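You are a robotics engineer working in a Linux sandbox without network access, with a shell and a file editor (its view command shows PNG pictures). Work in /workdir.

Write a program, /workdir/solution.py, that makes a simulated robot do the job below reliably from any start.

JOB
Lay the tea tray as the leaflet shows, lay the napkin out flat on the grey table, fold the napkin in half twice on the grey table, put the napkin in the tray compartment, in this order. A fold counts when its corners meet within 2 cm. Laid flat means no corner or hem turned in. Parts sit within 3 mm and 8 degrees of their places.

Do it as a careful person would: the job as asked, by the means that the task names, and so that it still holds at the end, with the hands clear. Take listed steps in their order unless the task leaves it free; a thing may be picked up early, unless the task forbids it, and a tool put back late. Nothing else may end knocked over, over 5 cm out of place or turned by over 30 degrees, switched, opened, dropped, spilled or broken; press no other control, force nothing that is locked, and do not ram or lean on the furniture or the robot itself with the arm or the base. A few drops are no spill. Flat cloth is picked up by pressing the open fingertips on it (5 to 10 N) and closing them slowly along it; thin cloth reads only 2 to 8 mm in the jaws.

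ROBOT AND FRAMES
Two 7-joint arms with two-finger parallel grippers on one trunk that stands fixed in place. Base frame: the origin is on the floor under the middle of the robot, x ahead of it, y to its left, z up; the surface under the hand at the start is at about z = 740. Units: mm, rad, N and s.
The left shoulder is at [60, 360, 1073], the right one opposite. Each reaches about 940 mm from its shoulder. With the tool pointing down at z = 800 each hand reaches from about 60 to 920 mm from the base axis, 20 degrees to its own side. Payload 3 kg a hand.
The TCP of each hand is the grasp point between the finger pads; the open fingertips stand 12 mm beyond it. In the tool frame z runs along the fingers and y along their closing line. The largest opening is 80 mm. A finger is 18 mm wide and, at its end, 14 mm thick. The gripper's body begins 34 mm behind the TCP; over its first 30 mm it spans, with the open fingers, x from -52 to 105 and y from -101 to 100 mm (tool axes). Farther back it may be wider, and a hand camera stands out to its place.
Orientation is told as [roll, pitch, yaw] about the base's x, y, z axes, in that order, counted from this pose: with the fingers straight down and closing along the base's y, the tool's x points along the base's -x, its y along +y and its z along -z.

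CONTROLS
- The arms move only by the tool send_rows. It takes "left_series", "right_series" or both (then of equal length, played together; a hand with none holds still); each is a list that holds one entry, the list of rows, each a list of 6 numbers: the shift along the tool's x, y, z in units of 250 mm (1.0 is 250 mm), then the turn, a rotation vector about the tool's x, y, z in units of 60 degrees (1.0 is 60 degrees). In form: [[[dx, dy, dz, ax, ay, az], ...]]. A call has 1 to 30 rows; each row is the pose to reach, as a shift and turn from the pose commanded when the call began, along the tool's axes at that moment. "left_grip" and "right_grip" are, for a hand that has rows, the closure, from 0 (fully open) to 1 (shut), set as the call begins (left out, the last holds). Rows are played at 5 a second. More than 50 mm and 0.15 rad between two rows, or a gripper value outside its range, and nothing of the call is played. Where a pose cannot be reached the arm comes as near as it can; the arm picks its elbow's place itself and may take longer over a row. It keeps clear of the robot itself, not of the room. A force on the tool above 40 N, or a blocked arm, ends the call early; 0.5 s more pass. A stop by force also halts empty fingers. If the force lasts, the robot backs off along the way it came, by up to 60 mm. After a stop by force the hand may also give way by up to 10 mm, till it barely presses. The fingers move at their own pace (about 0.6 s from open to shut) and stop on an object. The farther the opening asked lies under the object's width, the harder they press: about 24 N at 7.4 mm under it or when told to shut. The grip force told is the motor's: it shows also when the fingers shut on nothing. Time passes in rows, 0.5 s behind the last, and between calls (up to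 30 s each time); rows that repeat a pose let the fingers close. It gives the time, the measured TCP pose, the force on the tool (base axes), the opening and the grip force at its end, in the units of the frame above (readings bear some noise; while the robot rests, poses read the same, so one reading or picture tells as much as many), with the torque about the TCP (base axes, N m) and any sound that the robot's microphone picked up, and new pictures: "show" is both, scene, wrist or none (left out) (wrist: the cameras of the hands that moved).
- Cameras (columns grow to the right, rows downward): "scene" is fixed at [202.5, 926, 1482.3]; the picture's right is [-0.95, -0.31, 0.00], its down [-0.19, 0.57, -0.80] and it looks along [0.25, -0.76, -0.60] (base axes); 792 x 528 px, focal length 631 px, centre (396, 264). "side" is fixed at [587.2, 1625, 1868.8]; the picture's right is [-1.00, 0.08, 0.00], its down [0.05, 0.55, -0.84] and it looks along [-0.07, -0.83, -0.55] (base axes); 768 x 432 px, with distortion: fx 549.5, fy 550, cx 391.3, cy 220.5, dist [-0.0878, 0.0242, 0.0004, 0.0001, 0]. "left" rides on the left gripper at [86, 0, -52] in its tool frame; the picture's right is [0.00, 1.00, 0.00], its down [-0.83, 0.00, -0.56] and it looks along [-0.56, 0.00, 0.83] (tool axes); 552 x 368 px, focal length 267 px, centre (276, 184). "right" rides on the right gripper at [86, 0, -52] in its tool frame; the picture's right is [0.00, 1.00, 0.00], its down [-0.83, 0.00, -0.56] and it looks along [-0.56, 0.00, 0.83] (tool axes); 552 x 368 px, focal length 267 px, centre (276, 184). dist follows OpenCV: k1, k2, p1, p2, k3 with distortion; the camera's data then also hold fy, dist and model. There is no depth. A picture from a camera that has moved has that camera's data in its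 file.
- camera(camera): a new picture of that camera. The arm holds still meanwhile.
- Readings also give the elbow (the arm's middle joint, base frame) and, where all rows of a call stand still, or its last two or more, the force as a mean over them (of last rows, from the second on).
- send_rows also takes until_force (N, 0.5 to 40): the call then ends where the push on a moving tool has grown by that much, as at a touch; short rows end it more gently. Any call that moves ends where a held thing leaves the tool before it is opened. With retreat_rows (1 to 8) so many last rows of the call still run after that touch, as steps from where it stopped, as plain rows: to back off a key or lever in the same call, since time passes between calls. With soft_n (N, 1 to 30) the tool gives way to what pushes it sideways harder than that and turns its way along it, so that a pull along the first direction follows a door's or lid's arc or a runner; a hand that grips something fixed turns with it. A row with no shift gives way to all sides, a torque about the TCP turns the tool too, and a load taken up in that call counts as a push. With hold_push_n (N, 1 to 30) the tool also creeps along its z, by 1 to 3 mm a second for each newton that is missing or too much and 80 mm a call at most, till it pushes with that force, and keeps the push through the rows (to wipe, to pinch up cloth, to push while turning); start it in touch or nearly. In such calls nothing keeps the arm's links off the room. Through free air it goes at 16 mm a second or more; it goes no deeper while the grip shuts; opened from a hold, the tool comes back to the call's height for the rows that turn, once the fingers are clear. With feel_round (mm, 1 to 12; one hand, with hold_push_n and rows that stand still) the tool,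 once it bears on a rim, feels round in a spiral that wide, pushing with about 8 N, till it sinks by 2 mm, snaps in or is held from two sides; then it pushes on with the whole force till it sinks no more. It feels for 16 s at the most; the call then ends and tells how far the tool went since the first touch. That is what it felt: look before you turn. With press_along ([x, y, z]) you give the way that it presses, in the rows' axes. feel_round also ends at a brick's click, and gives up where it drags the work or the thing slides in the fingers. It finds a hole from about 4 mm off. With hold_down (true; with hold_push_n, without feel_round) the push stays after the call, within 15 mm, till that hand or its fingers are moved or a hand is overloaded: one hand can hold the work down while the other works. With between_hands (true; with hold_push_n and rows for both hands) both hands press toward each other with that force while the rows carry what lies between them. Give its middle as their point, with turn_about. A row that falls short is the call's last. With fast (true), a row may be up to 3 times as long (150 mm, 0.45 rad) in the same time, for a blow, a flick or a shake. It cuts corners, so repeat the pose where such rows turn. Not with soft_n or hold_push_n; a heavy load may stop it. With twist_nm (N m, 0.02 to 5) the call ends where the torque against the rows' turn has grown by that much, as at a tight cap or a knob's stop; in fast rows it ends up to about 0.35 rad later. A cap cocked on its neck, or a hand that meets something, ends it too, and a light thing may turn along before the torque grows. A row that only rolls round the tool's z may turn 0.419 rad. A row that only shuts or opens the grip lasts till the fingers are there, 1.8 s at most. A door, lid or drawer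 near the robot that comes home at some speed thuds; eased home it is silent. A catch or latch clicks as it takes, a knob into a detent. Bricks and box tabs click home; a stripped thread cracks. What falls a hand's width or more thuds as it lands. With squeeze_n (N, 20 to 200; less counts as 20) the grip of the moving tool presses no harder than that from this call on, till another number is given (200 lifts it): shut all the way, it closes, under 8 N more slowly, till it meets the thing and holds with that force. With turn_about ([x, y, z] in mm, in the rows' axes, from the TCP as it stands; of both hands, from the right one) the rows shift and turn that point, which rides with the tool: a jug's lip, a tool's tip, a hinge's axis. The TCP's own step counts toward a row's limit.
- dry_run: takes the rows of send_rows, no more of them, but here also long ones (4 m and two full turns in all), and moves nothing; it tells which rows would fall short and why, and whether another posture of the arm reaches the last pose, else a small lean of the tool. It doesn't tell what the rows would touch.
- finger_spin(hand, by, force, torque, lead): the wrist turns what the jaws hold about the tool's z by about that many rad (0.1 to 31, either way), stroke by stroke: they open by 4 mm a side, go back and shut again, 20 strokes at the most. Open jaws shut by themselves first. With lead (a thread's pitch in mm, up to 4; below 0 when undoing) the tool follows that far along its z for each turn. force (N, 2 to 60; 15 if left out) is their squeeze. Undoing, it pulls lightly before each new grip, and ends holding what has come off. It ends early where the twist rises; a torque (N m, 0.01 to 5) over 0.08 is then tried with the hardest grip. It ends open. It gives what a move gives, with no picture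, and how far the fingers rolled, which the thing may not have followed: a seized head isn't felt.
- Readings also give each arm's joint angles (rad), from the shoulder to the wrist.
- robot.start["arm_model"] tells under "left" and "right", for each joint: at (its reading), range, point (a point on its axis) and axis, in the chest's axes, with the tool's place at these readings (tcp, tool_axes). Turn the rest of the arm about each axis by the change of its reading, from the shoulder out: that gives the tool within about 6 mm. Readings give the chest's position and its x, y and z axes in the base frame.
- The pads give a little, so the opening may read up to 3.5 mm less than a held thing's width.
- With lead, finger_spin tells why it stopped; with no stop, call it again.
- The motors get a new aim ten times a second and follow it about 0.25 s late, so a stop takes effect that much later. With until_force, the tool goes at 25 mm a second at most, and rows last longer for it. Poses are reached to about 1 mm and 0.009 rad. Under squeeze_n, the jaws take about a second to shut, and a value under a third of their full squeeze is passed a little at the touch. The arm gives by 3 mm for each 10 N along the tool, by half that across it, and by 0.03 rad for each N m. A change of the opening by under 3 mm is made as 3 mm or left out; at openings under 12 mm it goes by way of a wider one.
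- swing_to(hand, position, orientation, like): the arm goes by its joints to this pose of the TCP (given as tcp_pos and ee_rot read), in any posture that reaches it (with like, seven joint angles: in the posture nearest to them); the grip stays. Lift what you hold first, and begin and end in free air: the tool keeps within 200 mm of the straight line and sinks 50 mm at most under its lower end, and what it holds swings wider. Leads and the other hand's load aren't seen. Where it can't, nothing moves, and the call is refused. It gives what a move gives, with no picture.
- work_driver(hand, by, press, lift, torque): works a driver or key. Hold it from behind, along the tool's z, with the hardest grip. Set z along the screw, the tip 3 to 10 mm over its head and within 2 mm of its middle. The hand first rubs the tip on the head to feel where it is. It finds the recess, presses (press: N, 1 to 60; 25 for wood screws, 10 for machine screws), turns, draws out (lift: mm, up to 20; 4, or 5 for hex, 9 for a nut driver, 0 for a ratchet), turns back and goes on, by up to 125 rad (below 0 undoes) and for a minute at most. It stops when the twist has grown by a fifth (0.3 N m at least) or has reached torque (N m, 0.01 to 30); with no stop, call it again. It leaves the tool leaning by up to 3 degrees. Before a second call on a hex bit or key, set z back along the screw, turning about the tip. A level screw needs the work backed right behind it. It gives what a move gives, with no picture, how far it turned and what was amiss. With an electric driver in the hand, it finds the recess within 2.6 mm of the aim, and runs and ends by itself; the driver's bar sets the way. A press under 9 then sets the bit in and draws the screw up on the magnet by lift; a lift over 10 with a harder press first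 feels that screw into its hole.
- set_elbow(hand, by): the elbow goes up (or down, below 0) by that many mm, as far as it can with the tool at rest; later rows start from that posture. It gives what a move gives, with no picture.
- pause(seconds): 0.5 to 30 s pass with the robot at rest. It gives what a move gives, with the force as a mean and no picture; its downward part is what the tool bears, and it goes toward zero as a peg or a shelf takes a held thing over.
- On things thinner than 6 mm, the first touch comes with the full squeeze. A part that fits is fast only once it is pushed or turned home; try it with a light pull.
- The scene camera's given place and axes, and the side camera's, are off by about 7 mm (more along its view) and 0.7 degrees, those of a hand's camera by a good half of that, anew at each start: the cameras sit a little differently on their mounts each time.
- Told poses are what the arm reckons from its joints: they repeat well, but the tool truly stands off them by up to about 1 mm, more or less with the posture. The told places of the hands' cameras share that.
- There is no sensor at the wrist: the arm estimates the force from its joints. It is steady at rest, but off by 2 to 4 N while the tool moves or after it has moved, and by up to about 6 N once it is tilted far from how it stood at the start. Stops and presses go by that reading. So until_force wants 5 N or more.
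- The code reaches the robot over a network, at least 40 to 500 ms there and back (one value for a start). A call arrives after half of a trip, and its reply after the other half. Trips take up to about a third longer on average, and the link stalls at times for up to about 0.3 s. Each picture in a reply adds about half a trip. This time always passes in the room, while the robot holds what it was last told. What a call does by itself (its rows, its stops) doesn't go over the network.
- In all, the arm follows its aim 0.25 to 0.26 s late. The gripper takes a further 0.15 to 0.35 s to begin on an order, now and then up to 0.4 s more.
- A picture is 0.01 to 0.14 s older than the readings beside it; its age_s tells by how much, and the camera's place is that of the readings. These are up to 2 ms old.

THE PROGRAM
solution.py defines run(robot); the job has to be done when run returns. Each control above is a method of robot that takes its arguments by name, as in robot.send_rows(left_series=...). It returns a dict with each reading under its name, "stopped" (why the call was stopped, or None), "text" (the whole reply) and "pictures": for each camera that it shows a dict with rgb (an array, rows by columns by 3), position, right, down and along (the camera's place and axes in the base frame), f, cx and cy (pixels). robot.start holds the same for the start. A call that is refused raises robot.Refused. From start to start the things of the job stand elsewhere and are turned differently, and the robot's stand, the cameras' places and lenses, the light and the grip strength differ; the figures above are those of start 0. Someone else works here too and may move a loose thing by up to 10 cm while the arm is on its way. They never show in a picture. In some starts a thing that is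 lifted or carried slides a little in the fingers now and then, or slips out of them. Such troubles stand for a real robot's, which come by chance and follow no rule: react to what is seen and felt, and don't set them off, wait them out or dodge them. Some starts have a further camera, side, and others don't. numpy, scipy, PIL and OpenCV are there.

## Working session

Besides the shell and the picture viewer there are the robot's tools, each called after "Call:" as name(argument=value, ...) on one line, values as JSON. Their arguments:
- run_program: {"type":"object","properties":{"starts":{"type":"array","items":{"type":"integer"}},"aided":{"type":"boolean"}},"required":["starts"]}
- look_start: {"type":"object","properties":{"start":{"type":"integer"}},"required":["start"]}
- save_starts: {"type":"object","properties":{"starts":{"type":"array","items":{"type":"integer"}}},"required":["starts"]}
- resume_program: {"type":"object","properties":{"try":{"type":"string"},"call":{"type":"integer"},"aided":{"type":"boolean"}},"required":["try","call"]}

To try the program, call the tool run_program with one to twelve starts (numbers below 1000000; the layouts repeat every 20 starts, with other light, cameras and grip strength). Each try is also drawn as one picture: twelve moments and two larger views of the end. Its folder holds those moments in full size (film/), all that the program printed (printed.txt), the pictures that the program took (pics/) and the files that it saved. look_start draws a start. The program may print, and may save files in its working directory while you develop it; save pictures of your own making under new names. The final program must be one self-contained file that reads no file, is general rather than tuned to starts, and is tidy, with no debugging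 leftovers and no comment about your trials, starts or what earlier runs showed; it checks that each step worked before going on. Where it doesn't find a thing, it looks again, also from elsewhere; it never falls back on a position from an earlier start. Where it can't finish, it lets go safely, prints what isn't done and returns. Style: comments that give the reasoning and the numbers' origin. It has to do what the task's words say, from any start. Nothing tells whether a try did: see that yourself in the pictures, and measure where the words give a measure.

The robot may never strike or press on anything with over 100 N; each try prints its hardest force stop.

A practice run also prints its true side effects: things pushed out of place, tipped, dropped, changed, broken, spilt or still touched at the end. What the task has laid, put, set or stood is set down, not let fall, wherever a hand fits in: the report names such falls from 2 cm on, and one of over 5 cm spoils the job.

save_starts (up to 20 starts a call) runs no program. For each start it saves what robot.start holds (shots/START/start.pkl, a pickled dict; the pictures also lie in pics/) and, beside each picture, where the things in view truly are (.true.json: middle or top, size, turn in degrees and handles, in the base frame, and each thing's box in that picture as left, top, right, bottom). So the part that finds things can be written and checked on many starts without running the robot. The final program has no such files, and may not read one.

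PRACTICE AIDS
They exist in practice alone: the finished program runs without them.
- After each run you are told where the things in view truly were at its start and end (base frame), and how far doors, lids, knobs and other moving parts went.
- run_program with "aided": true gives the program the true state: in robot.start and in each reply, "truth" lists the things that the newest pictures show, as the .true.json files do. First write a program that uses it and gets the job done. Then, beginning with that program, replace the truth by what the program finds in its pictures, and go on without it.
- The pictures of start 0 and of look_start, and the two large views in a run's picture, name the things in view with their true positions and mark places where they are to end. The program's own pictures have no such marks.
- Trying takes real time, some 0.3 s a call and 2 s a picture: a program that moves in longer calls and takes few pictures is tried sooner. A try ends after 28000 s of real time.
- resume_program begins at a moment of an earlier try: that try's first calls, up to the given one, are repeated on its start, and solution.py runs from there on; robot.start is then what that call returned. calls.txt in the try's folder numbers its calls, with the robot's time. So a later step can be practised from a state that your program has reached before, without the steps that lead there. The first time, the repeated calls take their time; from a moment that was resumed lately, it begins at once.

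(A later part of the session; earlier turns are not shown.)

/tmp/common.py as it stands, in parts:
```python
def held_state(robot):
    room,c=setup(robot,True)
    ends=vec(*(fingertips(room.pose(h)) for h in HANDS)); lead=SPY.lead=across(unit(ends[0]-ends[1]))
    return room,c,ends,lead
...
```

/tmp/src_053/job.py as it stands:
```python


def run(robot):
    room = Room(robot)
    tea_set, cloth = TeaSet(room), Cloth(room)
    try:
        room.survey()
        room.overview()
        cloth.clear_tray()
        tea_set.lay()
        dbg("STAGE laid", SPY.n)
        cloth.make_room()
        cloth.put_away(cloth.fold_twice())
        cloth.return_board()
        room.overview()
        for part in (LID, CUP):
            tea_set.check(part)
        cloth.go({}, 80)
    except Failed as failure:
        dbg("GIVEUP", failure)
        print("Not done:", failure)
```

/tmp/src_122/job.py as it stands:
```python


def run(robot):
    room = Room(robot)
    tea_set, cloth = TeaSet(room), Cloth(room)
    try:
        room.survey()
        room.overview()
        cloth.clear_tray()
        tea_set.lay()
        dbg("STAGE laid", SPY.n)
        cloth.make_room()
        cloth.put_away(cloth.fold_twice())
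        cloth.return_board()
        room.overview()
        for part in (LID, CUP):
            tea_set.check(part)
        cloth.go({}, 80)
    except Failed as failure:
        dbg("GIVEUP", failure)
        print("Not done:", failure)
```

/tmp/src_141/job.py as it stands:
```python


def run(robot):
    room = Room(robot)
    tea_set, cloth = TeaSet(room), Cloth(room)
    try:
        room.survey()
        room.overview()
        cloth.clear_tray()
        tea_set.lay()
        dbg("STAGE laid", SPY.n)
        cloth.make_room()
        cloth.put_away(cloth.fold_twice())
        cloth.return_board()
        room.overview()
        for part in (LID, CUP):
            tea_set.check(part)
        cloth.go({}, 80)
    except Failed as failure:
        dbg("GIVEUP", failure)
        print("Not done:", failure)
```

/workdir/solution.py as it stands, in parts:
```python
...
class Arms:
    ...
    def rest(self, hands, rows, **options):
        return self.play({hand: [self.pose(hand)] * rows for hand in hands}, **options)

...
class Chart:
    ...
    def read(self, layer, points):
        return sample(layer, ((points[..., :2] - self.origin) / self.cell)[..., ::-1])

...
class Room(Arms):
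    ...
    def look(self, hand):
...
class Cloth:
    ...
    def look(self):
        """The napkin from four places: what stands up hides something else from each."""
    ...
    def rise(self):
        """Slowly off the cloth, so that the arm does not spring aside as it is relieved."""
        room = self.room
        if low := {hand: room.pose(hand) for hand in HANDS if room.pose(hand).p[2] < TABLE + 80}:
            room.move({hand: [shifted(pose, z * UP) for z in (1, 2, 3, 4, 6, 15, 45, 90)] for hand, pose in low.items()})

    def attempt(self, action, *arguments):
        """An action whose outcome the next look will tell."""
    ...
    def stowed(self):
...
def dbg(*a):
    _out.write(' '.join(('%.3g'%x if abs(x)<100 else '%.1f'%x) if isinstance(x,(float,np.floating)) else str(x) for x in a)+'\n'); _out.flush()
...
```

```bash
cd /workdir; grep -n "0.93" src/things.py; cat src/cloth.py
```

```text
201:        return likeness(views, pose, part) * np.interp(gap, (3, 9), (1, 0.8)) * (0.93 if pose.R[2, 2] < -0.3 else 1), pose


# ---------------------------------------------------------------- handling the napkin

# What a hand is to do on the table: touch `spot` with one of `yaws`, then go through `offsets`, turned by `twists`.
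Task = namedtuple("Task", "spot yaws offsets twists")
PINCH_OPENING = 43.0
GATHERS, GRIP_AT = ((43, 29), (64, 30)), 11
ANY_YAW = np.radians(np.arange(0, 360, 30))
PATIENCE = 1700.0  # s on the robot's clock; laying the tray and spreading the napkin take about half of that
SKEW = 8.0  # the most that the diagonals may differ: folded, the corners miss each other by half of that
# Hanging cloth is laid down through these points (ahead, height). They keep the hand 135 mm, half the
# napkin less what is in the fingers, from where the hem lands, so that the cloth is always drawn and never pushed.
FIRST_LANDING = [(-140, 165), (-80, 105), (40, 55), (70, 15)]
SWEEP = [(101, 11), (114, 4), (122, 1)]  # then the rear fingers lay the standing crease over
# Four plies land more evenly if they are trailed for longer, but that needs more room.
SECOND_LANDINGS = [(-190, 170), (-170, 135), (-20, 110), (80, 50), (105, 15)], [(-190, 170), (-85, 105), (20, 50), (45, 15)]
# In the compartment the hand goes back, which lays the short flap beyond the pinch out forward, and ahead again till the tail is taut.
LOWERING, SETTLING = [(-75, 230), (-62, 85)], [(-10, 56), (4, 45), (18, 30), (6, 14), (-3, 6), (27, 5)]
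TOWED = box(np.linspace(-70, 25, 5), np.linspace(-82, 82, 9))  # where the towed napkin is: ahead of the hand and beside it
OVER_RIM = 57.0  # the flap ahead of the pinch then clears the rim, while the tail, 65 mm long, still trails
BITE = 58  # half the largest opening, a finger, and 4 mm of cloth beyond it
# A tucked edge is led through these points (inward, height): up till a flap of 40 mm hangs free, down so that it trails, and back.
PEELING = vec((0, 0), (0, 30), (15, 75), (68, 34), (98, 18), (0, 12))
EVEN = 0.968  # with its corners 2 cm apart, the folded napkin fills this share of the rectangle round it
SQUEEZED = 138  # the folded napkin's length while its plies are pushed home; it springs back from that
PUSH, FIRM = 8.0, 15.0  # the task gives 5 to 10 N; to draw a fold evenly, each of the two fingertips needs that much
ARMS_APART = 28.0  # nearer than this, the robot stops its arms
PRESS_FROM = 345.0  # with the hand or the wrist nearer to the shoulder, a pressing arm bounces


def touching(spot, yaw, lean):
    """The tool's pose at which the fingertips just touch cloth on the table at `spot`."""
    R = attitude(yaw, lean)
    return drawn_back(Pose(at(spot, TABLE + 1.6 + 9 * abs(R[2, 0])), R), TIP)


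def hovering(hand, point, yaw, lean):
    """The same raised by the point's z; the higher it is, the more the hand may lean to stay within reach."""
    outward = unit((point - SHOULDER[hand])[:2])
    poses = [shifted(touching(point, yaw, lean + more * outward), point[2] * UP)
             for more in (0, -0.15, 0.15, -0.3, 0.3, -0.45) if abs(more) <= abs(point[2]) / (110 + 400 * norm(lean))]
    return next((pose for pose in poses if comfort(hand, pose) > 0.15), poses[0])


def fingertips(pose):
    return drawn_back(pose, -TIP).p[:2]


def swung(arm, angle):
    """How far the end of a level arm moves as the arm turns."""
    return at((np.cos(angle) - 1) * arm + np.sin(angle) * across(arm), 0)


def stroke(spot, shift, yaws=ANY_YAW, twist=0.0, height=0.0):
    return Task(spot, yaws, at(np.linspace(0 * shift, shift, 4), height), np.linspace(0, twist, 4))


def quarter_turn(spot, middle, sense):
    """Round `middle`, by way of the table's front: there the napkin's corners have room to swing out."""
    angles = np.linspace(0, sense * np.pi / 2, 7)
    return Task(spot, ANY_YAW, vec(*(swung(spot - middle, angle) - vec(50 * np.sin(2 * abs(angle)), 0, 0) for angle in angles)), angles)


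def facing(way):
    """The two yaws at which the fingers close across `way`."""
    return bearing(way) + vec(0, np.pi)


def hoist(spots, lead, twist, goal, landing, rise=165):
    """Tasks that lift cloth held at `spots`, turn it by `twist` on the way to `goal`, and lay it down there.

    lead: the way, before that turn, in which the hands go as they lay it down.
    """
    middle, way = spots.mean(0), heading(bearing(lead) + twist)
    down = [goal - at(middle, TABLE) + at(ahead * way, height) for ahead, height in landing]
    offsets = vec(0 * UP, 30 * UP, *np.linspace(rise * UP, down[0], 4), *down[1:])
    turns = twist * np.clip((np.arange(len(offsets)) - 2) / 3, 0, 1)
    return [Task(spot, facing(across(lead)), offsets + [swung(spot - middle, angle) for angle in turns], turns) for spot in spots]


class Cloth:
    def __init__(self, room):
        self.room = room
        self.place = self.sheet = self.board_home = None
        self.spine = None  # the way in which the second crease looks
        self.apart = ARMS_APART  # for the second fold
        self.doubts = {}  # by the number of folds: what was not found as exact as the task asks

    def choose_place(self, with_board=True):
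        """Chooses a clear square for the napkin, not too near either shoulder nor too far, and gives the room round it."""
        room, middles = self.room, self.room.chart.points[::2, ::2].reshape(-1, 2)
        hems = middles[:, None] + np.vstack([np.linspace(*ends, 22) for _, _, ends in sides(vec(1, 1) * NAPKIN / 2)])[:, :2]
        things = [(room.tray, TRAY_HALF), (room.leaflet, LEAFLET_HALF)] + with_board * [(room.board, BOARD_HALF)]
        margin = np.min([outside(*thing, hems) for thing in things] + [-outside(room.table, TABLE_HALF, hems)], (0, 2))
        reach = norm(hems[:, :, None] - vec(*SHOULDER.values())[:, :2])
        best = np.argmax(np.minimum(margin, 25) + 0.1 * np.minimum(margin, 50) - 0.02 * reach.max((1, 2))
                         + 0.2 * np.minimum(reach.min((1, 2)), PRESS_FROM) - np.maximum(reach.max((1, 2)), 1000))
        self.place = middles[best]
        dbg("PLACE", self.place, margin[best])
        return margin[best]

    def look(self):
        """The napkin from four places: what stands up hides something else from each."""
        room, views, front = self.room, [], self.room.table.p[0] - TABLE_HALF[0]
        for x in (min(self.place[0] - 180, front + 70), min(self.place[0] + 50, 560)):
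            tilt = np.arctan2(self.place[0] + 95 - x, 370)  # the fingers hide what is 110 mm beyond the aim, which spares the far hem
            if not views:  # the picture reaches 0.6 rad below its middle, and has to take in the table's front edge
                tilt = min(tilt, 0.6 - np.arctan2(x - front + 15, 370))
            aim = vec(x + 370 * np.tan(tilt), self.place[1], TABLE)
            poses = {hand: max((eye_pose(aim + vec(0, aside * SIDE[hand], 0), 370 / np.cos(tilt), tilt=tilt)
                                for aside in (175, 205, 235)), key=lambda pose: min(comfort(hand, pose), 0.2)) for hand in HANDS}
            room.move({hand: [pose, pose] for hand, pose in poses.items()}) if views else self.go(poses, 80)
            views += [room.look(hand) for hand in HANDS]
        self.sheet = Sheet(views, self.place)
        dbg(seen(self.sheet))
        return self.sheet

    def go(self, goals, opening):
        """Both hands through free air, in the order that keeps the arms farthest apart; one may have to step aside first."""
        room = self.room
        goals = {hand: goals.get(hand, LOOKOUT[hand]) for hand in HANDS}

        def crowding(legs):
            poses, total = {hand: room.pose(hand) for hand in HANDS}, 0
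            for hand, goal in legs:
                for poses[hand] in between(hand, poses[hand], goal, (0.2, 0.4, 0.6, 0.8)):
                    total += 10 + max(100 - arm_gap(poses, 80), 0) ** 2
                poses[hand] = goal
            return total

        plans = [[*aside, (hand, goals[hand]), (other, goals[other])]
                 for hand, other in OTHER.items() for aside in ([], [(other, LOOKOUT[other])])]
        for hand, goal in min(plans, key=crowding):
            room.go(hand, goal, opening=opening)

    def postures(self, hand, task, opening, lean, obstacles):
        """The ways in which a hand can do a task, each with its merit: upright and at ease is best."""
        pitches = vec(0, 0.13, -0.13, 0.28, -0.28, -0.36, 0.5)  # farther back, the camera meets the table
        for yaw, pitch in itertools.product(task.yaws, pitches[abs(pitches) <= lean]):
            path = [hovering(hand, at(task.spot, 0) + offset, angle, pitch * heading(angle))
                    for offset, angle in zip(task.offsets, yaw + task.twists)]
            pressing = [drawn_back(pose, back).p for pose, offset in zip(path, task.offsets) if not offset[2] for back in (0, 170)]
            if any(norm((point - SHOULDER[hand])[:2]) < PRESS_FROM for point in pressing):
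                continue
            ease = min(comfort(hand, pose) for pose in path + [shifted(path[k], 137 * UP) for k in (0, -1)])
            if ease > 0 and (room := min(clearance(pose, opening, obstacles) for pose in path)) > 6:
                yield min(ease, 0.7) + min(room, 20) / 20 - 4 * pitch ** 2 - 0.05 * yaw_and_lean(hand, path[1])[2], path

    def stance(self, tasks, opening, leans=(0.5, 0.5), apart=ARMS_APART, mind_board=True):
        """For one or two tasks, the hands that do them and their paths; None if the arms cannot.

        leans: how far the left and the right hand may lean.
        """
        plans, obstacles = [], self.room.obstacles("napkin")
        if mind_board:
            obstacles = np.vstack([obstacles, apply(self.room.board, at(grid(BOARD_HALF, 8), BOARD_TOP))])
        for hands in itertools.permutations(HANDS, len(tasks)):
            options = [list(self.postures(hand, task, opening, leans[HANDS.index(hand)], obstacles)) for hand, task in zip(hands, tasks)]
            if len(tasks) == 1:
                plans += [(merit, {hands[0]: path}) for merit, path in sorted(options[0], key=first)[-8:]
                          if all(arm_gap({**LOOKOUT, hands[0]: pose}, opening) > apart for pose in path)]
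            elif all(options):
                # Camera and wrist turn away from the other hand, by more and more till the arms are clear.
                span = unit(tasks[0].spot - tasks[1].spot)
                aways = [at(unit(way + vec(0, 0.7 * SIDE[hand])), 0) for hand, way in zip(hands, (span, -span))]
                for urges in itertools.product((0.2, 1.2, 2.6, 12), repeat=2):
                    chosen = [max(own, key=lambda option: option[0] + away @ option[1][1].R @ vec(0.2, 0, -urge))
                              for own, away, urge in zip(options, aways, urges)]
                    paths = {hand: path for hand, (_, path) in zip(hands, chosen)}
                    gap = min(arm_gap(dict(zip(hands, poses)), opening) for poses in zip(*paths.values()))
                    crossed = max(right.p[1] - left.p[1] for left, right in zip(paths[LEFT], paths[RIGHT]))
                    if gap > apart and crossed < 170:  # farther crossed, the forearms meet
                        plans.append((sum(map(first, chosen)) + min(gap, 60) / 100, paths))
        return best_of(plans) if plans else None

    def approach(self, paths, opening):
        """To 4 mm above the start of the paths; the fingers get a second to set themselves."""
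        self.go({hand: shifted(path[0], 85 * UP) for hand, path in paths.items()}, None)
        down = {hand: [shifted(path[0], z * UP) for z in (85, 85, 85, 25, 4)] for hand, path in paths.items()}
        if not self.room.move(down, opening=opening):
            raise Failed("the hands do not get down to the napkin")

    def press(self, paths, push):
        """Presses the fingertips on the table. False if an arm bounces."""
        room = self.room
        room.move({hand: shifted(path[0], -2 * UP) for hand, path in paths.items()}, step=2)
        if max(room.force(hand)[2] for hand in paths) > 25:  # 2 mm into the table make 6 N
            raise Failed("something is in the way of the hand")
        for _ in range(3):
            if not room.rest(paths, 3, hold_push_n=push):
                return False
            if all(room.force(hand)[2] > push - 2.5 for hand in paths):
                break
        return True

    def gather(self, paths, opening, push):
        room = self.room
        if self.press(paths, push) and room.rest(paths, 2, opening=opening, hold_push_n=push):
            return
        for _ in range(4):  # an arm that bounces under force control presses by its own give instead
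            room.move({hand: [self.loaded(hand, path[0], push)] * 3 for hand, path in paths.items()}, step=1.5)
            if min(room.force(hand)[2] for hand in paths) > push - 4 and room.rest(paths, 5, opening=opening):
                return

    def loaded(self, hand, pose, push):
        """The pose at the height at which this hand, now in touch, bears on the table with `push`; it gives by 0.3 mm a newton."""
        return Pose(at(pose.p, self.room.pose(hand).p[2] + 0.3 * (self.room.force(hand)[2] - push)), pose.R)

    def pinch(self, paths, opening, push=PUSH):
        self.approach(paths, opening)
        self.gather(paths, 0, push)

    def pinch_double(self, paths):
        """Takes up two plies, one within the other. Shut at one go, the fingers would crumple the lower ply or lose it."""
        room = self.room
        for wide, narrow in GATHERS:  # the first stroke creases both plies, the second raises the crease
            room.rest(paths, 3, opening=wide)
            self.gather(paths, narrow, FIRM)
            room.move({hand: [shifted(room.pose(hand), z * UP) for z in (2, 4, 6, 9, 14)] for hand in paths})
        room.move({hand: [shifted(path[0], GRIP_AT * UP)] * 2 for hand, path in paths.items()})
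        room.rest(paths, 4, opening=0)

    def rise(self):
        """Slowly off the cloth, so that the arm does not spring aside as it is relieved."""
        room = self.room
        if low := {hand: room.pose(hand) for hand in HANDS if room.pose(hand).p[2] < TABLE + 80}:
            room.move({hand: [shifted(pose, z * UP) for z in (1, 2, 3, 4, 6, 15, 45, 90)] for hand, pose in low.items()})

    def attempt(self, action, *arguments):
        """An action whose outcome the next look will tell."""
        try:
            action(*arguments)
        except Failed as failure:
            dbg("FAILED", failure)
            pass
        self.rise()

    def withdraw(self):
        if self.room.board:  # without the survey, the hands have not left the free air
            self.rise()
            self.go({}, 80)

    # ------------------------------------------------------------ making room

    def clear_tray(self):
        """Draws the heap aside if part of it lies on the tray, in the way of the tea set."""
< truncated lines 250-447 >
...s up to 10 mm; one that is turned in takes 13 or more.
            missing = max((max(flaw.hem, flaw.width - 2) for flaw in flaws), default=0)
            if sheet.spread > 0.98 and missing <= min(7 + stalled / 2, 10.5):
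                if astray < 30 + stalled and abs(sheet.skew) < SKEW + 3 * tried[self.drag, "square"] + 2 * flat:
                    return sheet
                flat += 1
            if self.room.reading["clock"] > PATIENCE:
                break
            better = sheet.spread > best + 0.015
            best, stalled = max(sheet.spread, best), max(stalled + 1 - max(sheet.spread - best, 0) / 0.02, 0)
            choices = [(gain * 0.85 ** min(stalled, 6), *rest) for gain, *rest in self.pulls(sheet)]
            if outside(self.room.table, TABLE_HALF, sheet.outline).max() > -12:  # what hangs down cannot be judged
                choices += self.tows(sheet)
            elif sheet.spread > max(0.8 - 0.04 * stalled, 0.6):
                choices += self.remedies(sheet, flaws, stalled)
            # What has been tried yields to the other choices for a while, and for longer if it has not helped.
            tried = Counter({key: count * (0.6 if key[0] == self.drag and better else 0.9) for key, count in tried.items()})
            for gain, action, aim, tasks, opening in sorted(choices, key=lambda choice: -choice[0] * 0.35 ** tried[choice[1:3]]):
                if paths := self.stance(tasks, opening):
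                    break
                dbg("  nostance", action.__name__, aim, gain)
            else:
                break
            dbg("DO", action.__name__, aim, gain, list(paths), [(t.spot.round().tolist(), t.offsets[-1, :2].round().tolist()) for t in tasks])
            tried[action, aim] += 1.4
            self.attempt(action, paths, opening)
        if sheet.spread < 0.95:
            raise Failed("the napkin does not lie flat")
        self.doubts[0] = "a hem of the napkin stayed turned in"
        return sheet

    # ------------------------------------------------------------ folding

    def carry(self, paths, opening):
        """Takes the pinched cloth along the paths; if a hand has missed it, puts it back as it was."""
        room = self.room
        room.move({hand: path[1] for hand, path in paths.items()}, step=15)
        if min(room.width(hand) for hand in paths) < 0.8:
            self.smooth({hand: path[0] for hand, path in paths.items()}, opening)
            raise Failed("the fingers have missed the napkin")
        dbg(pic(room, max(paths), 'lift'))
        room.move({hand: path[2] for hand, path in paths.items()}, step=20)
        dbg(pic(room, max(paths), 'hang'))
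        if not room.move({hand: path[3:] for hand, path in paths.items()}, step=20):
            room.move(self.remainder(paths), step=20, until_force=10)

    def smooth(self, poses, opening):
        """Undoes a pinch: the fingers press the cloth down and spread it as they open."""
        self.room.move({hand: [shifted(pose, z * UP) for z in (8, 6, 4, 2, 0)] for hand, pose in poses.items()}, step=15)
        self.room.rest(poses, 4, hold_push_n=FIRM)
        self.room.rest(poses, 6, opening=opening, hold_push_n=FIRM)

    def first_fold(self, sheet):
        """Lifts the cloth by the ends of the fold, so that its halves hang together, and lays it down trailing.

        The hands work close together only side by side, so for the second fold the cloth is turned as it hangs.
        """
        room, line = self.room, sheet.mirror_line(2)
        lead, insets = across(line[1] - line[0]), (0, 35, 70)
        # Beside the tea set or under its shoulder a hand has to move in from the hem.
        for a, b, twist, back, aside in itertools.product(insets, insets, (-1.1, -1.16, -0.9), (20, 55), (40, 15, 30, 60, -10)):
            # A little nearer than its place, or its far end would meet the leaflet, but not under the left shoulder.
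            goal = vec(max(self.place[0] - back, 465), self.place[1] - aside)
            # For the next fold the right hand will stand up to 72 mm behind the goal, and the left wrist 145 mm ahead of it.
            way = heading(bearing(lead) + twist)
            right, wrist = touching(goal - 72 * way, bearing(way), (0, 0)), goal + 145 * way
            strip = goal + (grid(FOLDED[1] / 2, 10)[:, :2] + vec(0, (a - b) / 2)) @ vec(way, across(way))
            if (clearance(right, 64, room.obstacles("napkin")) < 6 or outside(room.tray, TRAY_HALF, strip).min() < 8
                    or norm(wrist - SHOULDER[LEFT][:2]) < PRESS_FROM):
                continue
            if paths := self.stance(hoist(line[[a, -1 - b]], lead, twist, at(goal, TABLE), FIRST_LANDING + SWEEP), PINCH_OPENING):
                break
        else:
            raise Failed("the hands cannot get at the fold")
        dbg("FOLD 1 lean", [round(norm(yaw_and_lean(h, paths[h][0])[1]), 2) for h in HANDS], twist, a, b, back, aside)
        self.pinch(paths, PINCH_OPENING, FIRM)
        dbg(shut(self.room, paths, line[0], lead))
        self.carry({hand: path[:-len(SWEEP)] for hand, path in paths.items()}, PINCH_OPENING)
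        dbg(setattr(SPY, 'lead', heading(bearing(lead) + twist)))
        room.rest(paths, 2, opening=30)
        room.move({hand: path[-len(SWEEP):] + path[-1:] for hand, path in paths.items()}, step=5)
        # Between the hands the crease may still stand, just where the next pinch comes.
        middle = np.mean([fingertips(path[-1]) for path in paths.values()], 0)
        if paths := self.stance([stroke(middle - 100 * way, 90 * way, facing(way), height=3)], 30):
            self.rise()
            self.skim(paths, 30)

    def plan_second(self, ends):
        """Paths for the second fold. The right hand is at the open hems, where a leaning finger may miss the lower ply."""
        lead = across(unit(ends[1] - ends[0]))
        twist = wrap(bearing(self.spine) - bearing(lead))
        for lean, landing, aside, back in itertools.product((0, 0.13, 0.28), SECOND_LANDINGS, (50, 0), (20, 50)):
            goal = vec(max(self.place[0] - back, 440), self.place[1] - np.clip(self.place[1], -aside, aside), TABLE)
            if paths := self.stance(hoist(ends + lead, lead, twist, goal, landing), GATHERS[-1][0], (0.5, lean), self.apart):
                return paths
        return None

    def second_fold(self, sheet):
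        """As the first, and laid down toward the robot, which leaves the napkin's four corners at the far right."""
        room, edges, self.spine = self.room, np.roll(sheet.tips, -1, 0) - sheet.tips, -self.room.leaflet.R[:2, 0]
        line = sheet.fold_line(np.argmax(edges[:, 0] * norm(edges)))
        if not (paths := self.plan_second(line[[0, -1]])):
            raise Failed("the hands cannot get at the fold")
        dbg("FOLD 2 lean", [round(norm(yaw_and_lean(h, paths[h][0])[1]), 2) for h in HANDS], "len", len(line))
        try:
            self.approach(paths, PINCH_OPENING)
        except Failed:
            self.apart = arm_gap({hand: path[0] for hand, path in paths.items()}, PINCH_OPENING) + 8
            raise
        self.pinch_double(paths)
        dbg(shut(self.room, paths, line[0], across(line[1] - line[0])))
        self.carry(paths, GATHERS[-1][0])
        dbg(setattr(SPY, 'lead', -room.leaflet.R[:2, 0]))
        dbg(pic(room, RIGHT, 'down'))
        room.rest(paths, 3, opening=60)
        for remedy, fill in ((self.knock_up, 1), (self.draw_out, EVEN)):
            self.rise()
            sheet = self.look()
            dbg("FILL", sheet.fill, sheet.size)
            if sheet.excess(2) < np.inf and sheet.fill < fill:
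                remedy(sheet)

    def knock_up(self, sheet):
        """The inner plies come out longer. One hand backs the spine while the other pushes them home."""
        room, (spine, way), (tail, _) = self.room, sheet.side(self.spine), sheet.side(-self.spine)
        for aside in (42, 12):  # by preference toward the open hems, where the corners are
            tasks = [stroke(start + aside * across(way), end - start, facing(way))
                     for start, end in ((spine + 19 * way, spine + 9 * way), (tail - 19 * way, spine - (SQUEEZED + 9) * way))]
            if paths := self.stance(tasks, 30):
                break
        else:
            dbg("KNOCK nostance")
            return
        dbg("KNOCK", aside, [round(norm(yaw_and_lean(h, paths[h][0])[1]), 2) for h in paths], norm(spine - tail))
        self.approach(paths, 30)
        room.move({hand: shifted(path[0], -3 * UP) for hand, path in paths.items()}, step=1.5)
        room.rest(paths, 3)
        room.move({hand: [self.loaded(hand, path[k], 2.5) for k in (0, -1, -1, 0)] for hand, path in paths.items()}, step=3)

    def draw_out(self, sheet):
        """Tows it a little way by its spine: trailing on the table, a bottom ply that has fallen short is drawn out."""
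        crease, lead = sheet.side(self.spine)
        offsets = vec((0, 0), (0, 25), (20, 25), *(SETTLING + vec(45, 0))) @ vec(at(lead, 0), UP)
        if paths := self.stance([Task(crease - BITE * lead, facing(across(lead)), offsets, np.zeros(len(offsets)))], 80, (0.13, 0.13)):
            dbg("DRAW", list(paths))
            self.haul(paths)

    def haul(self, paths):
        """Pinches all the plies, takes them along the paths, and spreads the pinch again."""
        self.pinch(paths, 80, FIRM)
        self.carry(paths, 80)
        dbg([setattr(SPY, 'lead', (path[-1].R @ path[0].R.T)[:2, :2] @ SPY.lead) or pic(self.room, hand, 'xdown') for hand, path in paths.items()][0])
        self.smooth({hand: shifted(path[-1], -SETTLING[-1][1] * UP) for hand, path in paths.items()}, 80)

    def berths(self):
        """Places and ways to lie in the compartment. Headed for the tea set, the hand has to come between teapot and cup."""
        tray = self.room.tray
        return [(apply(tray, COMPARTMENT + vec(*aside, 0)), tray.R[:2, :2] @ way)
                for aside, way in (((0, 0), (1, 0)), ((0, 0), (-1, 0)), ((12, 0), (0, -1)), ((15, -6), (0, 1)))]

    def tows_to_tray(self, crease, lead):
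        """Tasks that tow the folded napkin by a crease round the tea set and over the rim, each with its cost."""
        room, spot, shares = self.room, crease - BITE * lead, np.linspace(0, 1, 25)
        obstacles = room.obstacles("napkin")
        tall = cKDTree(obstacles[obstacles[:, 2] > TABLE + TRAY_RIM + 1, :2])
        for (goal, way), out, into in itertools.product(self.berths(), *[(250, 400, 550, 700, 850, 1050)] * 2):
            settled = [goal - at(spot, TABLE) + at(by * way, height) for by, height in SETTLING]
            curve = CubicHermiteSpline((0, 1), (spot, spot + settled[0][:2]), (out * lead, into * way))
            points, ahead = curve(shares), unit(curve(shares, 1))
            twists, steps = np.unwrap(bearing(ahead)) - bearing(ahead[0]), norm(np.diff(points, axis=0))
            cloth = points[:, None] + TOWED @ np.stack([ahead, across(ahead)], 1)
            raised = np.maximum.accumulate(outside(room.tray, TRAY_HALF, cloth).min(1) < 35)
            sharpest = np.max(abs(np.diff(twists)) / steps)  # in too sharp a turn its inner side would be pushed backward
            if sharpest < 1 / 70 and tall.query(cloth)[0].min() > 8 and outside(room.table, TABLE_HALF, points).max() < 30:
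                yield steps.sum() / 200 + 200 * sharpest + np.ptp(twists), Task(
                    spot, facing(across(lead)), vec(0 * UP, *at(points - spot, np.where(raised, OVER_RIM, 25)), *settled),
                    np.pad(twists, (1, len(settled)), "edge"))

    def plan_tow(self, sheet, turns):
        """The best tow after the napkin is turned by one of these angles: that angle and the paths. None if there is none."""
        (crease, lead), middle = sheet.side(self.spine), sheet.frame.mean(0)
        tows = sorted(((cost, angle, task) for angle, way in zip(turns, heading(bearing(lead) + turns))
                       for cost, task in self.tows_to_tray(middle + norm(crease - middle) * way, way)), key=first)
        return next(((angle, paths) for _, angle, task in tows[:30] if (paths := self.stance([task], 80, (0.13, 0.13)))), None)

    def plan_lift(self, crease, lead):
        """Paths that carry it over the tea set, hanging by a crease, and turn it least."""
        for goal, way in sorted(self.berths(), key=lambda berth: -berth[1] @ lead):
            tasks = hoist((crease - BITE * lead)[None], lead, wrap(bearing(way) - bearing(lead)), goal, LOWERING + SETTLING, LOWERING[0][1])
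            if paths := self.stance(tasks, 80, (0.13, 0.13)):
                return paths
        raise Failed("no hand gets from the napkin to the compartment")

    def stow(self, sheet):
        """Hanging free, its plies fan out. So it is turned on the table and towed by its spine, wherever there is a way."""
        if tow := self.plan_tow(sheet, np.arange(0, 2.5, 0.3)):
            if paths := self.stance([stroke(sheet.frame.mean(0), vec(0, 0), twist=tow[0])], 80, (0.13, 0.13)):
                self.spine = heading(bearing(self.spine) + tow[0])
                dbg("SWIVEL", tow[0], setattr(SPY, 'lead', self.spine))
                self.attempt(self.drag, paths, 80)
                sheet = self.look()
            tow = self.plan_tow(sheet, vec(0)) or self.plan_tow(sheet, vec(-0.1, 0.1))
        dbg("STOW", bool(tow))
        self.haul(tow[1] if tow else self.plan_lift(*sheet.side(-across(self.spine))))

    def stowed(self):
        room, middle = self.room, apply(self.room.tray, COMPARTMENT)
        try:
            self.go({}, 80)
            sheet = Sheet(room.look_round(RIGHT, middle, 250), middle[:2], middle[2])
        except Failed:
            return False
        dbg(seen(sheet, 2), 'SIZE', sheet.size)
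        beyond = outside(Pose(middle, room.tray.R), COMPARTMENT_HALF, np.vstack([sheet.middle, sheet.outline]))
        if beyond[0] < 0 and (beyond.max() > 2 * TRAY_WALL or sheet.excess(2) > 20):
            self.doubts[3] = "the napkin does not lie neatly in the compartment"
        return beyond[0] < 0

    def fold_and_stow(self):
        """Takes the step that the napkin's shape calls for; if it has lost its shape, it is laid flat anew."""
        steps, folds, sheet = (self.first_fold, self.second_fold, self.stow), 0, None
        for _ in range(8):
            self.attempt(steps[folds], sheet if folds else self.spread())
            if folds == 2 and self.stowed():
                return
            sheet = self.look()
            folds = next((count for count in (folds + 1, folds) if count in FOLDED and sheet.excess(count) < np.inf), 0)
            dbg("SHAPE", folds, sheet.size, sheet.mask.sum() / sheet.size.prod())
            if folds and (sheet.excess(folds) > 20 or (folds == 2 and sheet.fill < EVEN - 0.02)):
                self.doubts[folds] = f"the corners of fold {folds} seem over 2 cm apart"
        raise Failed(("the napkin is not folded", "the napkin is folded only once", "the napkin is not in the compartment")[folds])
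```

```bash
cd /workdir; cat /tmp/f11.py; echo ------; cat /tmp/e14.py; echo -----; cat /tmp/common.py; echo ----; cat x.sh; cat final.py; cat src/job.py
```

```text
exec(open('/workdir/feas.py').read().split('def one')[0])
import time
class Stop(Exception): pass
def one(L):
    room,c,m,T=mk(L)
    if m<20: c.push_board=lambda g: setattr(room,'board',Pose(g,room.board.R)); c.make_room()
    def stop(p,*a): c.p=p; raise Stop
    c.approach=stop; t=time.time(); c.spine=vec(-1,0); globals()['SPY']=S.__new__(S)
    def att(f,p,o): [q]=p.values(); R=(q[-1].R@q[0].R.T)[:2,:2]; c.look=lambda:S((s.tips-s.middle)@R.T+s.middle)
    c.attempt=att
    s=S(vec(max(c.place[0]-20,440)-20,c.place[1]-np.clip(c.place[1],-50,50))+DIAGONALS*82)
    im=np.full((260,360,3),255,np.uint8); U=lambda p:np.round(np.stack([(400-p[...,1])*.33,(950-p[...,0])*.33],-1)).astype(np.int32)
    for u in U(room.obstacles('napkin')): cv2.circle(im,tuple(u),0,(90,90,90),-1)
    cv2.polylines(im,[U(s.tips)],True,(0,200,255)); y=U(room.table.p-[345,0,0])[1]; cv2.line(im,(0,y),(360,y),(200,200,200))
    try: c.stow(s)
    except Stop:
        [(h,p)]=c.p.items(); cv2.polylines(im,[U(vec(*(q.p for q in p)))],False,(0,0,255) if len(p)>20 else (255,0,0))
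        r='%d%s%.1f n%d %s %.0fs'%(L,h[0],norm(yaw_and_lean(h,p[0])[1]),100*max(norm(yaw_and_lean(h,q)[1]) for q in p),'tow' if len(p)>20 else 'LIFT',time.time()-t)
    except Failed: r='%dFAIL'%L
    cv2.putText(im,r,(2,12),0,.45,(0,0,0)); return r,im
with Pool(2) as P: R=P.map(one,range(20))
print(*[r for r,_ in R],sep='; '); cv2.imwrite('/workdir/v/a.jpg',np.vstack([np.hstack([im for _,im in R[k:k+5]]) for k in range(0,20,5)]))
------
def run(robot):
    room,c,ends,lead=held_state(robot)
    room.rest(HANDS,3,opening=60); c.rise(); c.spine=lead
    c.attempt(c.stow,c.look()); c.stowed()
-----
def held_state(robot):
    room,c=setup(robot,True)
    ends=vec(*(fingertips(room.pose(h)) for h in HANDS)); lead=SPY.lead=across(unit(ends[0]-ends[1]))
    return room,c,ends,lead
def side_pic(room,tag,cam='left'):
    SPY.tag=tag; room.robot.camera(camera=cam); SPY.tag=''
def stow_paths(c,spot,lead,landing,opening):
    room=c.room
    for twist in sorted(wrap(bearing(room.tray.R[:, 0]) + vec(0, np.pi) - bearing(lead)), key=abs):
        if paths := c.stance(hoist(spot[None], lead, twist, apply(room.tray, COMPARTMENT), landing, landing[0][1]), opening):
            return paths,heading(bearing(lead)+twist)
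def final(c):
    room=c.room; c.rise(); m=apply(room.tray, COMPARTMENT); room.go(RIGHT,above(RIGHT,m,200,yaw_and_lean(RIGHT,room.pose(RIGHT))[0]),opening=80); dbg(pic(room,RIGHT,'end'))
def finish_fold(room,c,lead,length=40):
    P={h:room.pose(h) for h in HANDS}
    room.rest(HANDS,2,opening=30)
    room.move({h:[shifted(P[h],at(a*length*lead,z-15)) for a,z in ((0.6,11),(0.85,4),(1,-1),(1,-1))] for h in HANDS},step=5); dbg(pic(room,RIGHT,'swept'))
    c.rise(); dbg(pic(room,RIGHT,'folded')); SPY.last=vec(*SPY.truth['napkin']['own_corners'])
def pinch_stow(c,spot,lead,bite,opening):
    room=c.room; e=81-bite
    paths,way=stow_paths(c,spot,lead,[(-135,250),(-135,125),(-60,85),(e+10,45),(e+25,30),(e+12,16),(e,8)],opening)
    [(h,path)]=paths.items()
    c.pinch(paths,opening,FIRM); dbg(shut(room,paths,spot,SPY.lead))
    c.carry({h:path[:-2]},opening); SPY.lead=heading(bearing(SPY.lead)+bearing(way)-bearing(lead))
    room.move({h:path[-2:]},step=6); dbg(pic(room,h,'down'))
    c.smooth({h:shifted(path[-1],-8*UP)},opening); dbg(pic(room,h,'open'))
    final(c)
def knock(room,c,lead,two,ks=(0,6,12,18)):
    s=c.look(); side=across(lead); C=SPY.last[:,:2]
    hem=(C@side).min()-6; b=s.outline@side; a=s.outline@lead
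    spine=a[abs(b-hem+8)<6].max(initial=a.max()-20)+2; tail=(C@lead).min()
    dbg('hem',hem,spine,tail)
    p=lambda a,b:a*lead+b*side
    paths=c.stance([stroke(p(spine+9+8,hem-8),-8*lead,facing(lead))]*two+[stroke(p(tail-9-8,hem),8*lead,facing(lead))],0,(0.5,0))
    c.approach(paths,0); *stop,push=paths
    room.move({push:shifted(paths[push][0],-3*UP)},step=1); room.rest([push],3); f=room.force(push)[2]; z=room.pose(push).p[2]; dbg('touch',z,f)
    room.shift([push],max(f-1,0)*0.3*UP); room.rest([push],3); dbg('touch',room.pose(push).p[2],room.force(push)[2])
    for h in stop: room.move({h:paths[h][-1]},step=2)
    for k in ks:
        room.move({push:Pose(at(paths[push][-1].p[:2]+k*lead,room.pose(push).p[2]),paths[push][0].R)},step=2); dbg(pic(room,push,'push'),[pic(room,h,'stop')[:0] for h in stop])
    room.move({push:shifted(room.pose(push),at(-20*lead,2))},step=4); dbg(pic(room,push,'off'))
    c.rise(); dbg(pic(room,push,'end'))
def corners(): return vec(*SPY.truth['napkin']['own_corners'])[:,:2]
def knock1(room,c,way,inward,beyond=8,inset=4):
    C=corners(); p=lambda a,b:a*way+b*inward
    a0,a1=(C@way).min(),(C@way).max(); b=(C@inward).max()+inset
    paths=c.stance([stroke(p(a0-17,b),(a1-a0+8+beyond)*way,facing(way))],0,(0,0)); [(h,path)]=paths.items()
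    c.approach(paths,0)
    room.move({h:shifted(path[0],-3*UP)},step=1); room.rest([h],3); f=room.force(h)[2]
    room.shift([h],(f-5)*0.3*UP)
    room.move({h:Pose(at(path[-1].p,room.pose(h).p[2]),path[0].R)},step=2); dbg(h,f,pic(room,h,'push'))
    room.move({h:[shifted(room.pose(h),at(-15*way,2)),shifted(room.pose(h),at(-15*way,70))]},step=8); dbg(pic(room,h,'off'))
----
#!/bin/bash
# usage: x.sh < experiment ; builds solution.py from all modules + helpers + experiment + harness
cd /workdir; cat src/xl.py - > /tmp/exp.py; ./build.sh /tmp/exp.py
echo 0 > /workdir/v/variant; chmod 666 /workdir/v/variant
# final.py : writes the clean solution.py from src/
import re,ast
s=''.join(open('/workdir/src/%s.py'%m).read() for m in 'core see things room parts cloth_eye cloth job'.split())
s=''.join(l for l in s.splitlines(True) if not l.strip().startswith('dbg('))
s=s.replace("except Failed as failure:\n            pass","except Failed:\n            pass")
assert not re.search(r'dbg|SPY|VARIANT',s)
open('/workdir/solution.py','w').write(s); t=ast.parse(s)
names=[n.id for n in ast.walk(t) if isinstance(n,ast.Name) and isinstance(n.ctx,ast.Load)]+[n.attr for n in ast.walk(t) if isinstance(n,ast.Attribute) and isinstance(n.ctx,ast.Load)]
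defs=[n.name for n in ast.walk(t) if isinstance(n,(ast.FunctionDef,ast.ClassDef))]+[n.id for n in ast.walk(t) if isinstance(n,ast.Name) and isinstance(n.ctx,ast.Store)]+[n.attr for n in ast.walk(t) if isinstance(n,ast.Attribute) and isinstance(n.ctx,ast.Store)]
print(len(s.splitlines()),'lines; unused:',sorted(set(defs)-set(names)-{'_','run','__init__'}),'long:',sum(len(l)>140 for l in s.splitlines()))
for f in ast.walk(t):
    if isinstance(f,ast.FunctionDef):
        ld={n.id for n in ast.walk(f) if isinstance(n,ast.Name) and isinstance(n.ctx,ast.Load)}
        un=({a.arg for a in f.args.args}|{n.id for n in ast.walk(f) if isinstance(n,ast.Name) and isinstance(n.ctx,ast.Store)})-ld-{'_','self'}
        if un: print(f.name,un)


# ---------------------------------------------------------------- the job


def work(room, tea_set, cloth):
    room.survey()
    room.overview()
    cloth.clear_tray()
    tea_set.lay()
    dbg("STAGE laid", SPY.n)
    cloth.make_room()
    cloth.fold_and_stow()
    tea_set.look_over()


def run(robot):
    room = Room(robot)
    tea_set, cloth = TeaSet(room), Cloth(room)
    # However far the work gets, the hands then set down what they hold, put the board back and get clear.
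    for step in (lambda: work(room, tea_set, cloth), tea_set.put_aside, cloth.return_board, cloth.withdraw):
        try:
            step()
        except (Failed, robot.Refused) as failure:
            dbg("GIVEUP", failure)
            print("Not done, nor what comes after it:", failure)
    for doubt in cloth.doubts.values():
        print("Not done exactly:", doubt)
```

```bash
cd /workdir; sed -n 178,210p src/things.py; sed -i 's/(0.93 if pose.R\[2, 2\] < -0.3 else 1)/(0.78 if pose.R[2, 2] < -0.3 else 1)/' src/things.py; grep -n "0.78" src/things.py
cat > /tmp/e20.py <<'E'
def run(robot):
    room,c,ends,lead=held_state(robot)
    room.rest(HANDS,3,opening=60); c.rise(); c.spine=lead
    s=c.look(); dbg('FILL',s.fill,s.size)
    c.attempt(c.draw_out,s)
    s=c.look(); dbg('FILL',s.fill,s.size)
    c.attempt(c.stow,s); dbg('STOWED',c.stowed(),c.doubts)
E
cat /tmp/common.py /tmp/e20.py | ./x.sh; python3 -c "import ast;ast.parse(open('solution.py').read())"; cat feas.py | head -40
```

```text
def likeness(views, pose, part, model=None):
    """How well the pictures bear out the part at this pose, by its edges and its colour (0 to 1)."""
    borne, shown = agreement(views, pose, model or part.edges)
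    body = apply(pose, part.pieces[1])
    areas = [view.covered_by(body) & view.clear for view in views]

    def share(colour):
        return sum((view.colour(colour) & area).sum() for view, area in zip(views, areas)) / (np.sum(areas) + 1)
    coloured = share(part.colour)
    if part is INFUSER:  # grey but for what its side mirrors, and at least a sixth of it glints
        coloured = min(3 * coloured, 0.5) * np.interp(share("grey"), (0.4, 0.8), (0, 1))
    return borne * min(1.0, coloured / 0.5) * min(1.0, shown / 0.3)


def settle(views, part, guesses, ground):
    """Fits the part from each guess; gives the best (likeness, pose). ground(points) is the height of what is under them."""
    scale = np.mean([view.focal / norm(view.camera.p - guesses[0].p) for view in views])  # px a mm

    def fitted(guess, freedom=FREE):
        pose = fit(views, guess, part.edges, freedom, (3 + 4 * scale, 2 + 2 * scale, 3, 2))
        points = apply(pose, part.points)
        # A disc has the same outline either way up, but the wrong way up it would float.
        gap = abs(np.min(points[:, 2] - ground(points)))
        return likeness(views, pose, part) * np.interp(gap, (3, 9), (1, 0.8)) * (0.93 if pose.R[2, 2] < -0.3 else 1), pose

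    score, pose = max(map(fitted, guesses), key=first)
    if part is TEAPOT:  # spout and handle stand out equally far
        score, pose = max((score, pose), fitted(nudged(pose, vec(0, 0, 0, 0, 0, np.pi))), key=first)
    if score < 0.85:
        tips = [compose(pose, Pose(part.middle - R @ part.middle, R)) for R in map(tipped, circle(0.22, 0, 6))]
        score, pose = max((score, pose), *map(fitted, tips), key=first)
    if tilt_of(pose) < 0.35:
        # A small tilt hardly shows from above, so it has to fit clearly better than none.
201:        return likeness(views, pose, part) * np.interp(gap, (3, 9), (1, 0.8)) * (0.78 if pose.R[2, 2] < -0.3 else 1), pose
2371 solution.py
exec(open('/workdir/lay.py').read())
from multiprocessing import Pool
class S(Sheet):
    def __init__(s,tips):
        s.tips=s.frame=tips; s.middle=tips.mean(0); s.handles=[Corner(t,None,1) for t in tips]
    excess=lambda s,k:0
    fold_line=Sheet.mirror_line
    def within(s,line):
        e=unit(np.roll(s.tips,-1,0)-s.tips); return line[np.min([(line-t)@across(k) for t,k in zip(s.tips,e)],0)>11]
def one(L):
    room,c,m,T=mk(L)
    if m<20:
        c.push_board=lambda g: setattr(room,'board',Pose(g,room.board.R)); c.make_room()
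    o='L%d %s'%(L,c.place); s=S(c.place+DIAGONALS*160)
    msgs=[]; globals()['dbg']=lambda *a: msgs.append(a)
    class Stop(Exception): pass
    def stop(p,*a): c.p=p; raise Stop
    c.approach=stop
    def tr(f,*a):
        try: f(*a)
        except Stop: return ' '+' '.join(str(np.round(x,2)) if isinstance(x,float) else str(x) for x in msgs[-1]).replace('np.float64','')
        except Failed: return ' FAIL'
    o+=tr(c.first_fold,s)
    l,r=(fingertips(c.p[h][-4]) for h in HANDS); u=unit(l-r); n=across(u); mid=(l+r)/2-66*n
    o+=tr(c.second_fold,S(mid+DIAGONALS@vec(160*u,80*n)))+' d%d'%norm(fingertips(c.p[LEFT][0])-SHOULDER[LEFT][:2])
    l,r=(fingertips(c.p[h][-1]) for h in HANDS); u=unit(l-r); n=across(u); mid=(l+r)/2-66*n
    o+=' mid%s edge%d'%(mid.round(),-outside(room.table,TABLE_HALF,mid+84*n))+str(tr(c.knock_up,S(mid+DIAGONALS@vec(84*u,84*n))))

    o+=' T'+str([next((k for k,r in enumerate(((160, -160), (130, -160), (160, -130), (130, -130), (95, -130), (130, -95), (0,))) if c.stance([quarter_turn(c.place+q*heading(e*np.pi/4),c.place,e) for q in r],60)),None) for e in (1,-1)])
    return o.replace('FOLD','F').replace('lean','').replace("'",'').replace('(','').replace(')','').replace(',','')
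with Pool(2) as P:
    for o in P.imap(one,range(20)): print(o)
```

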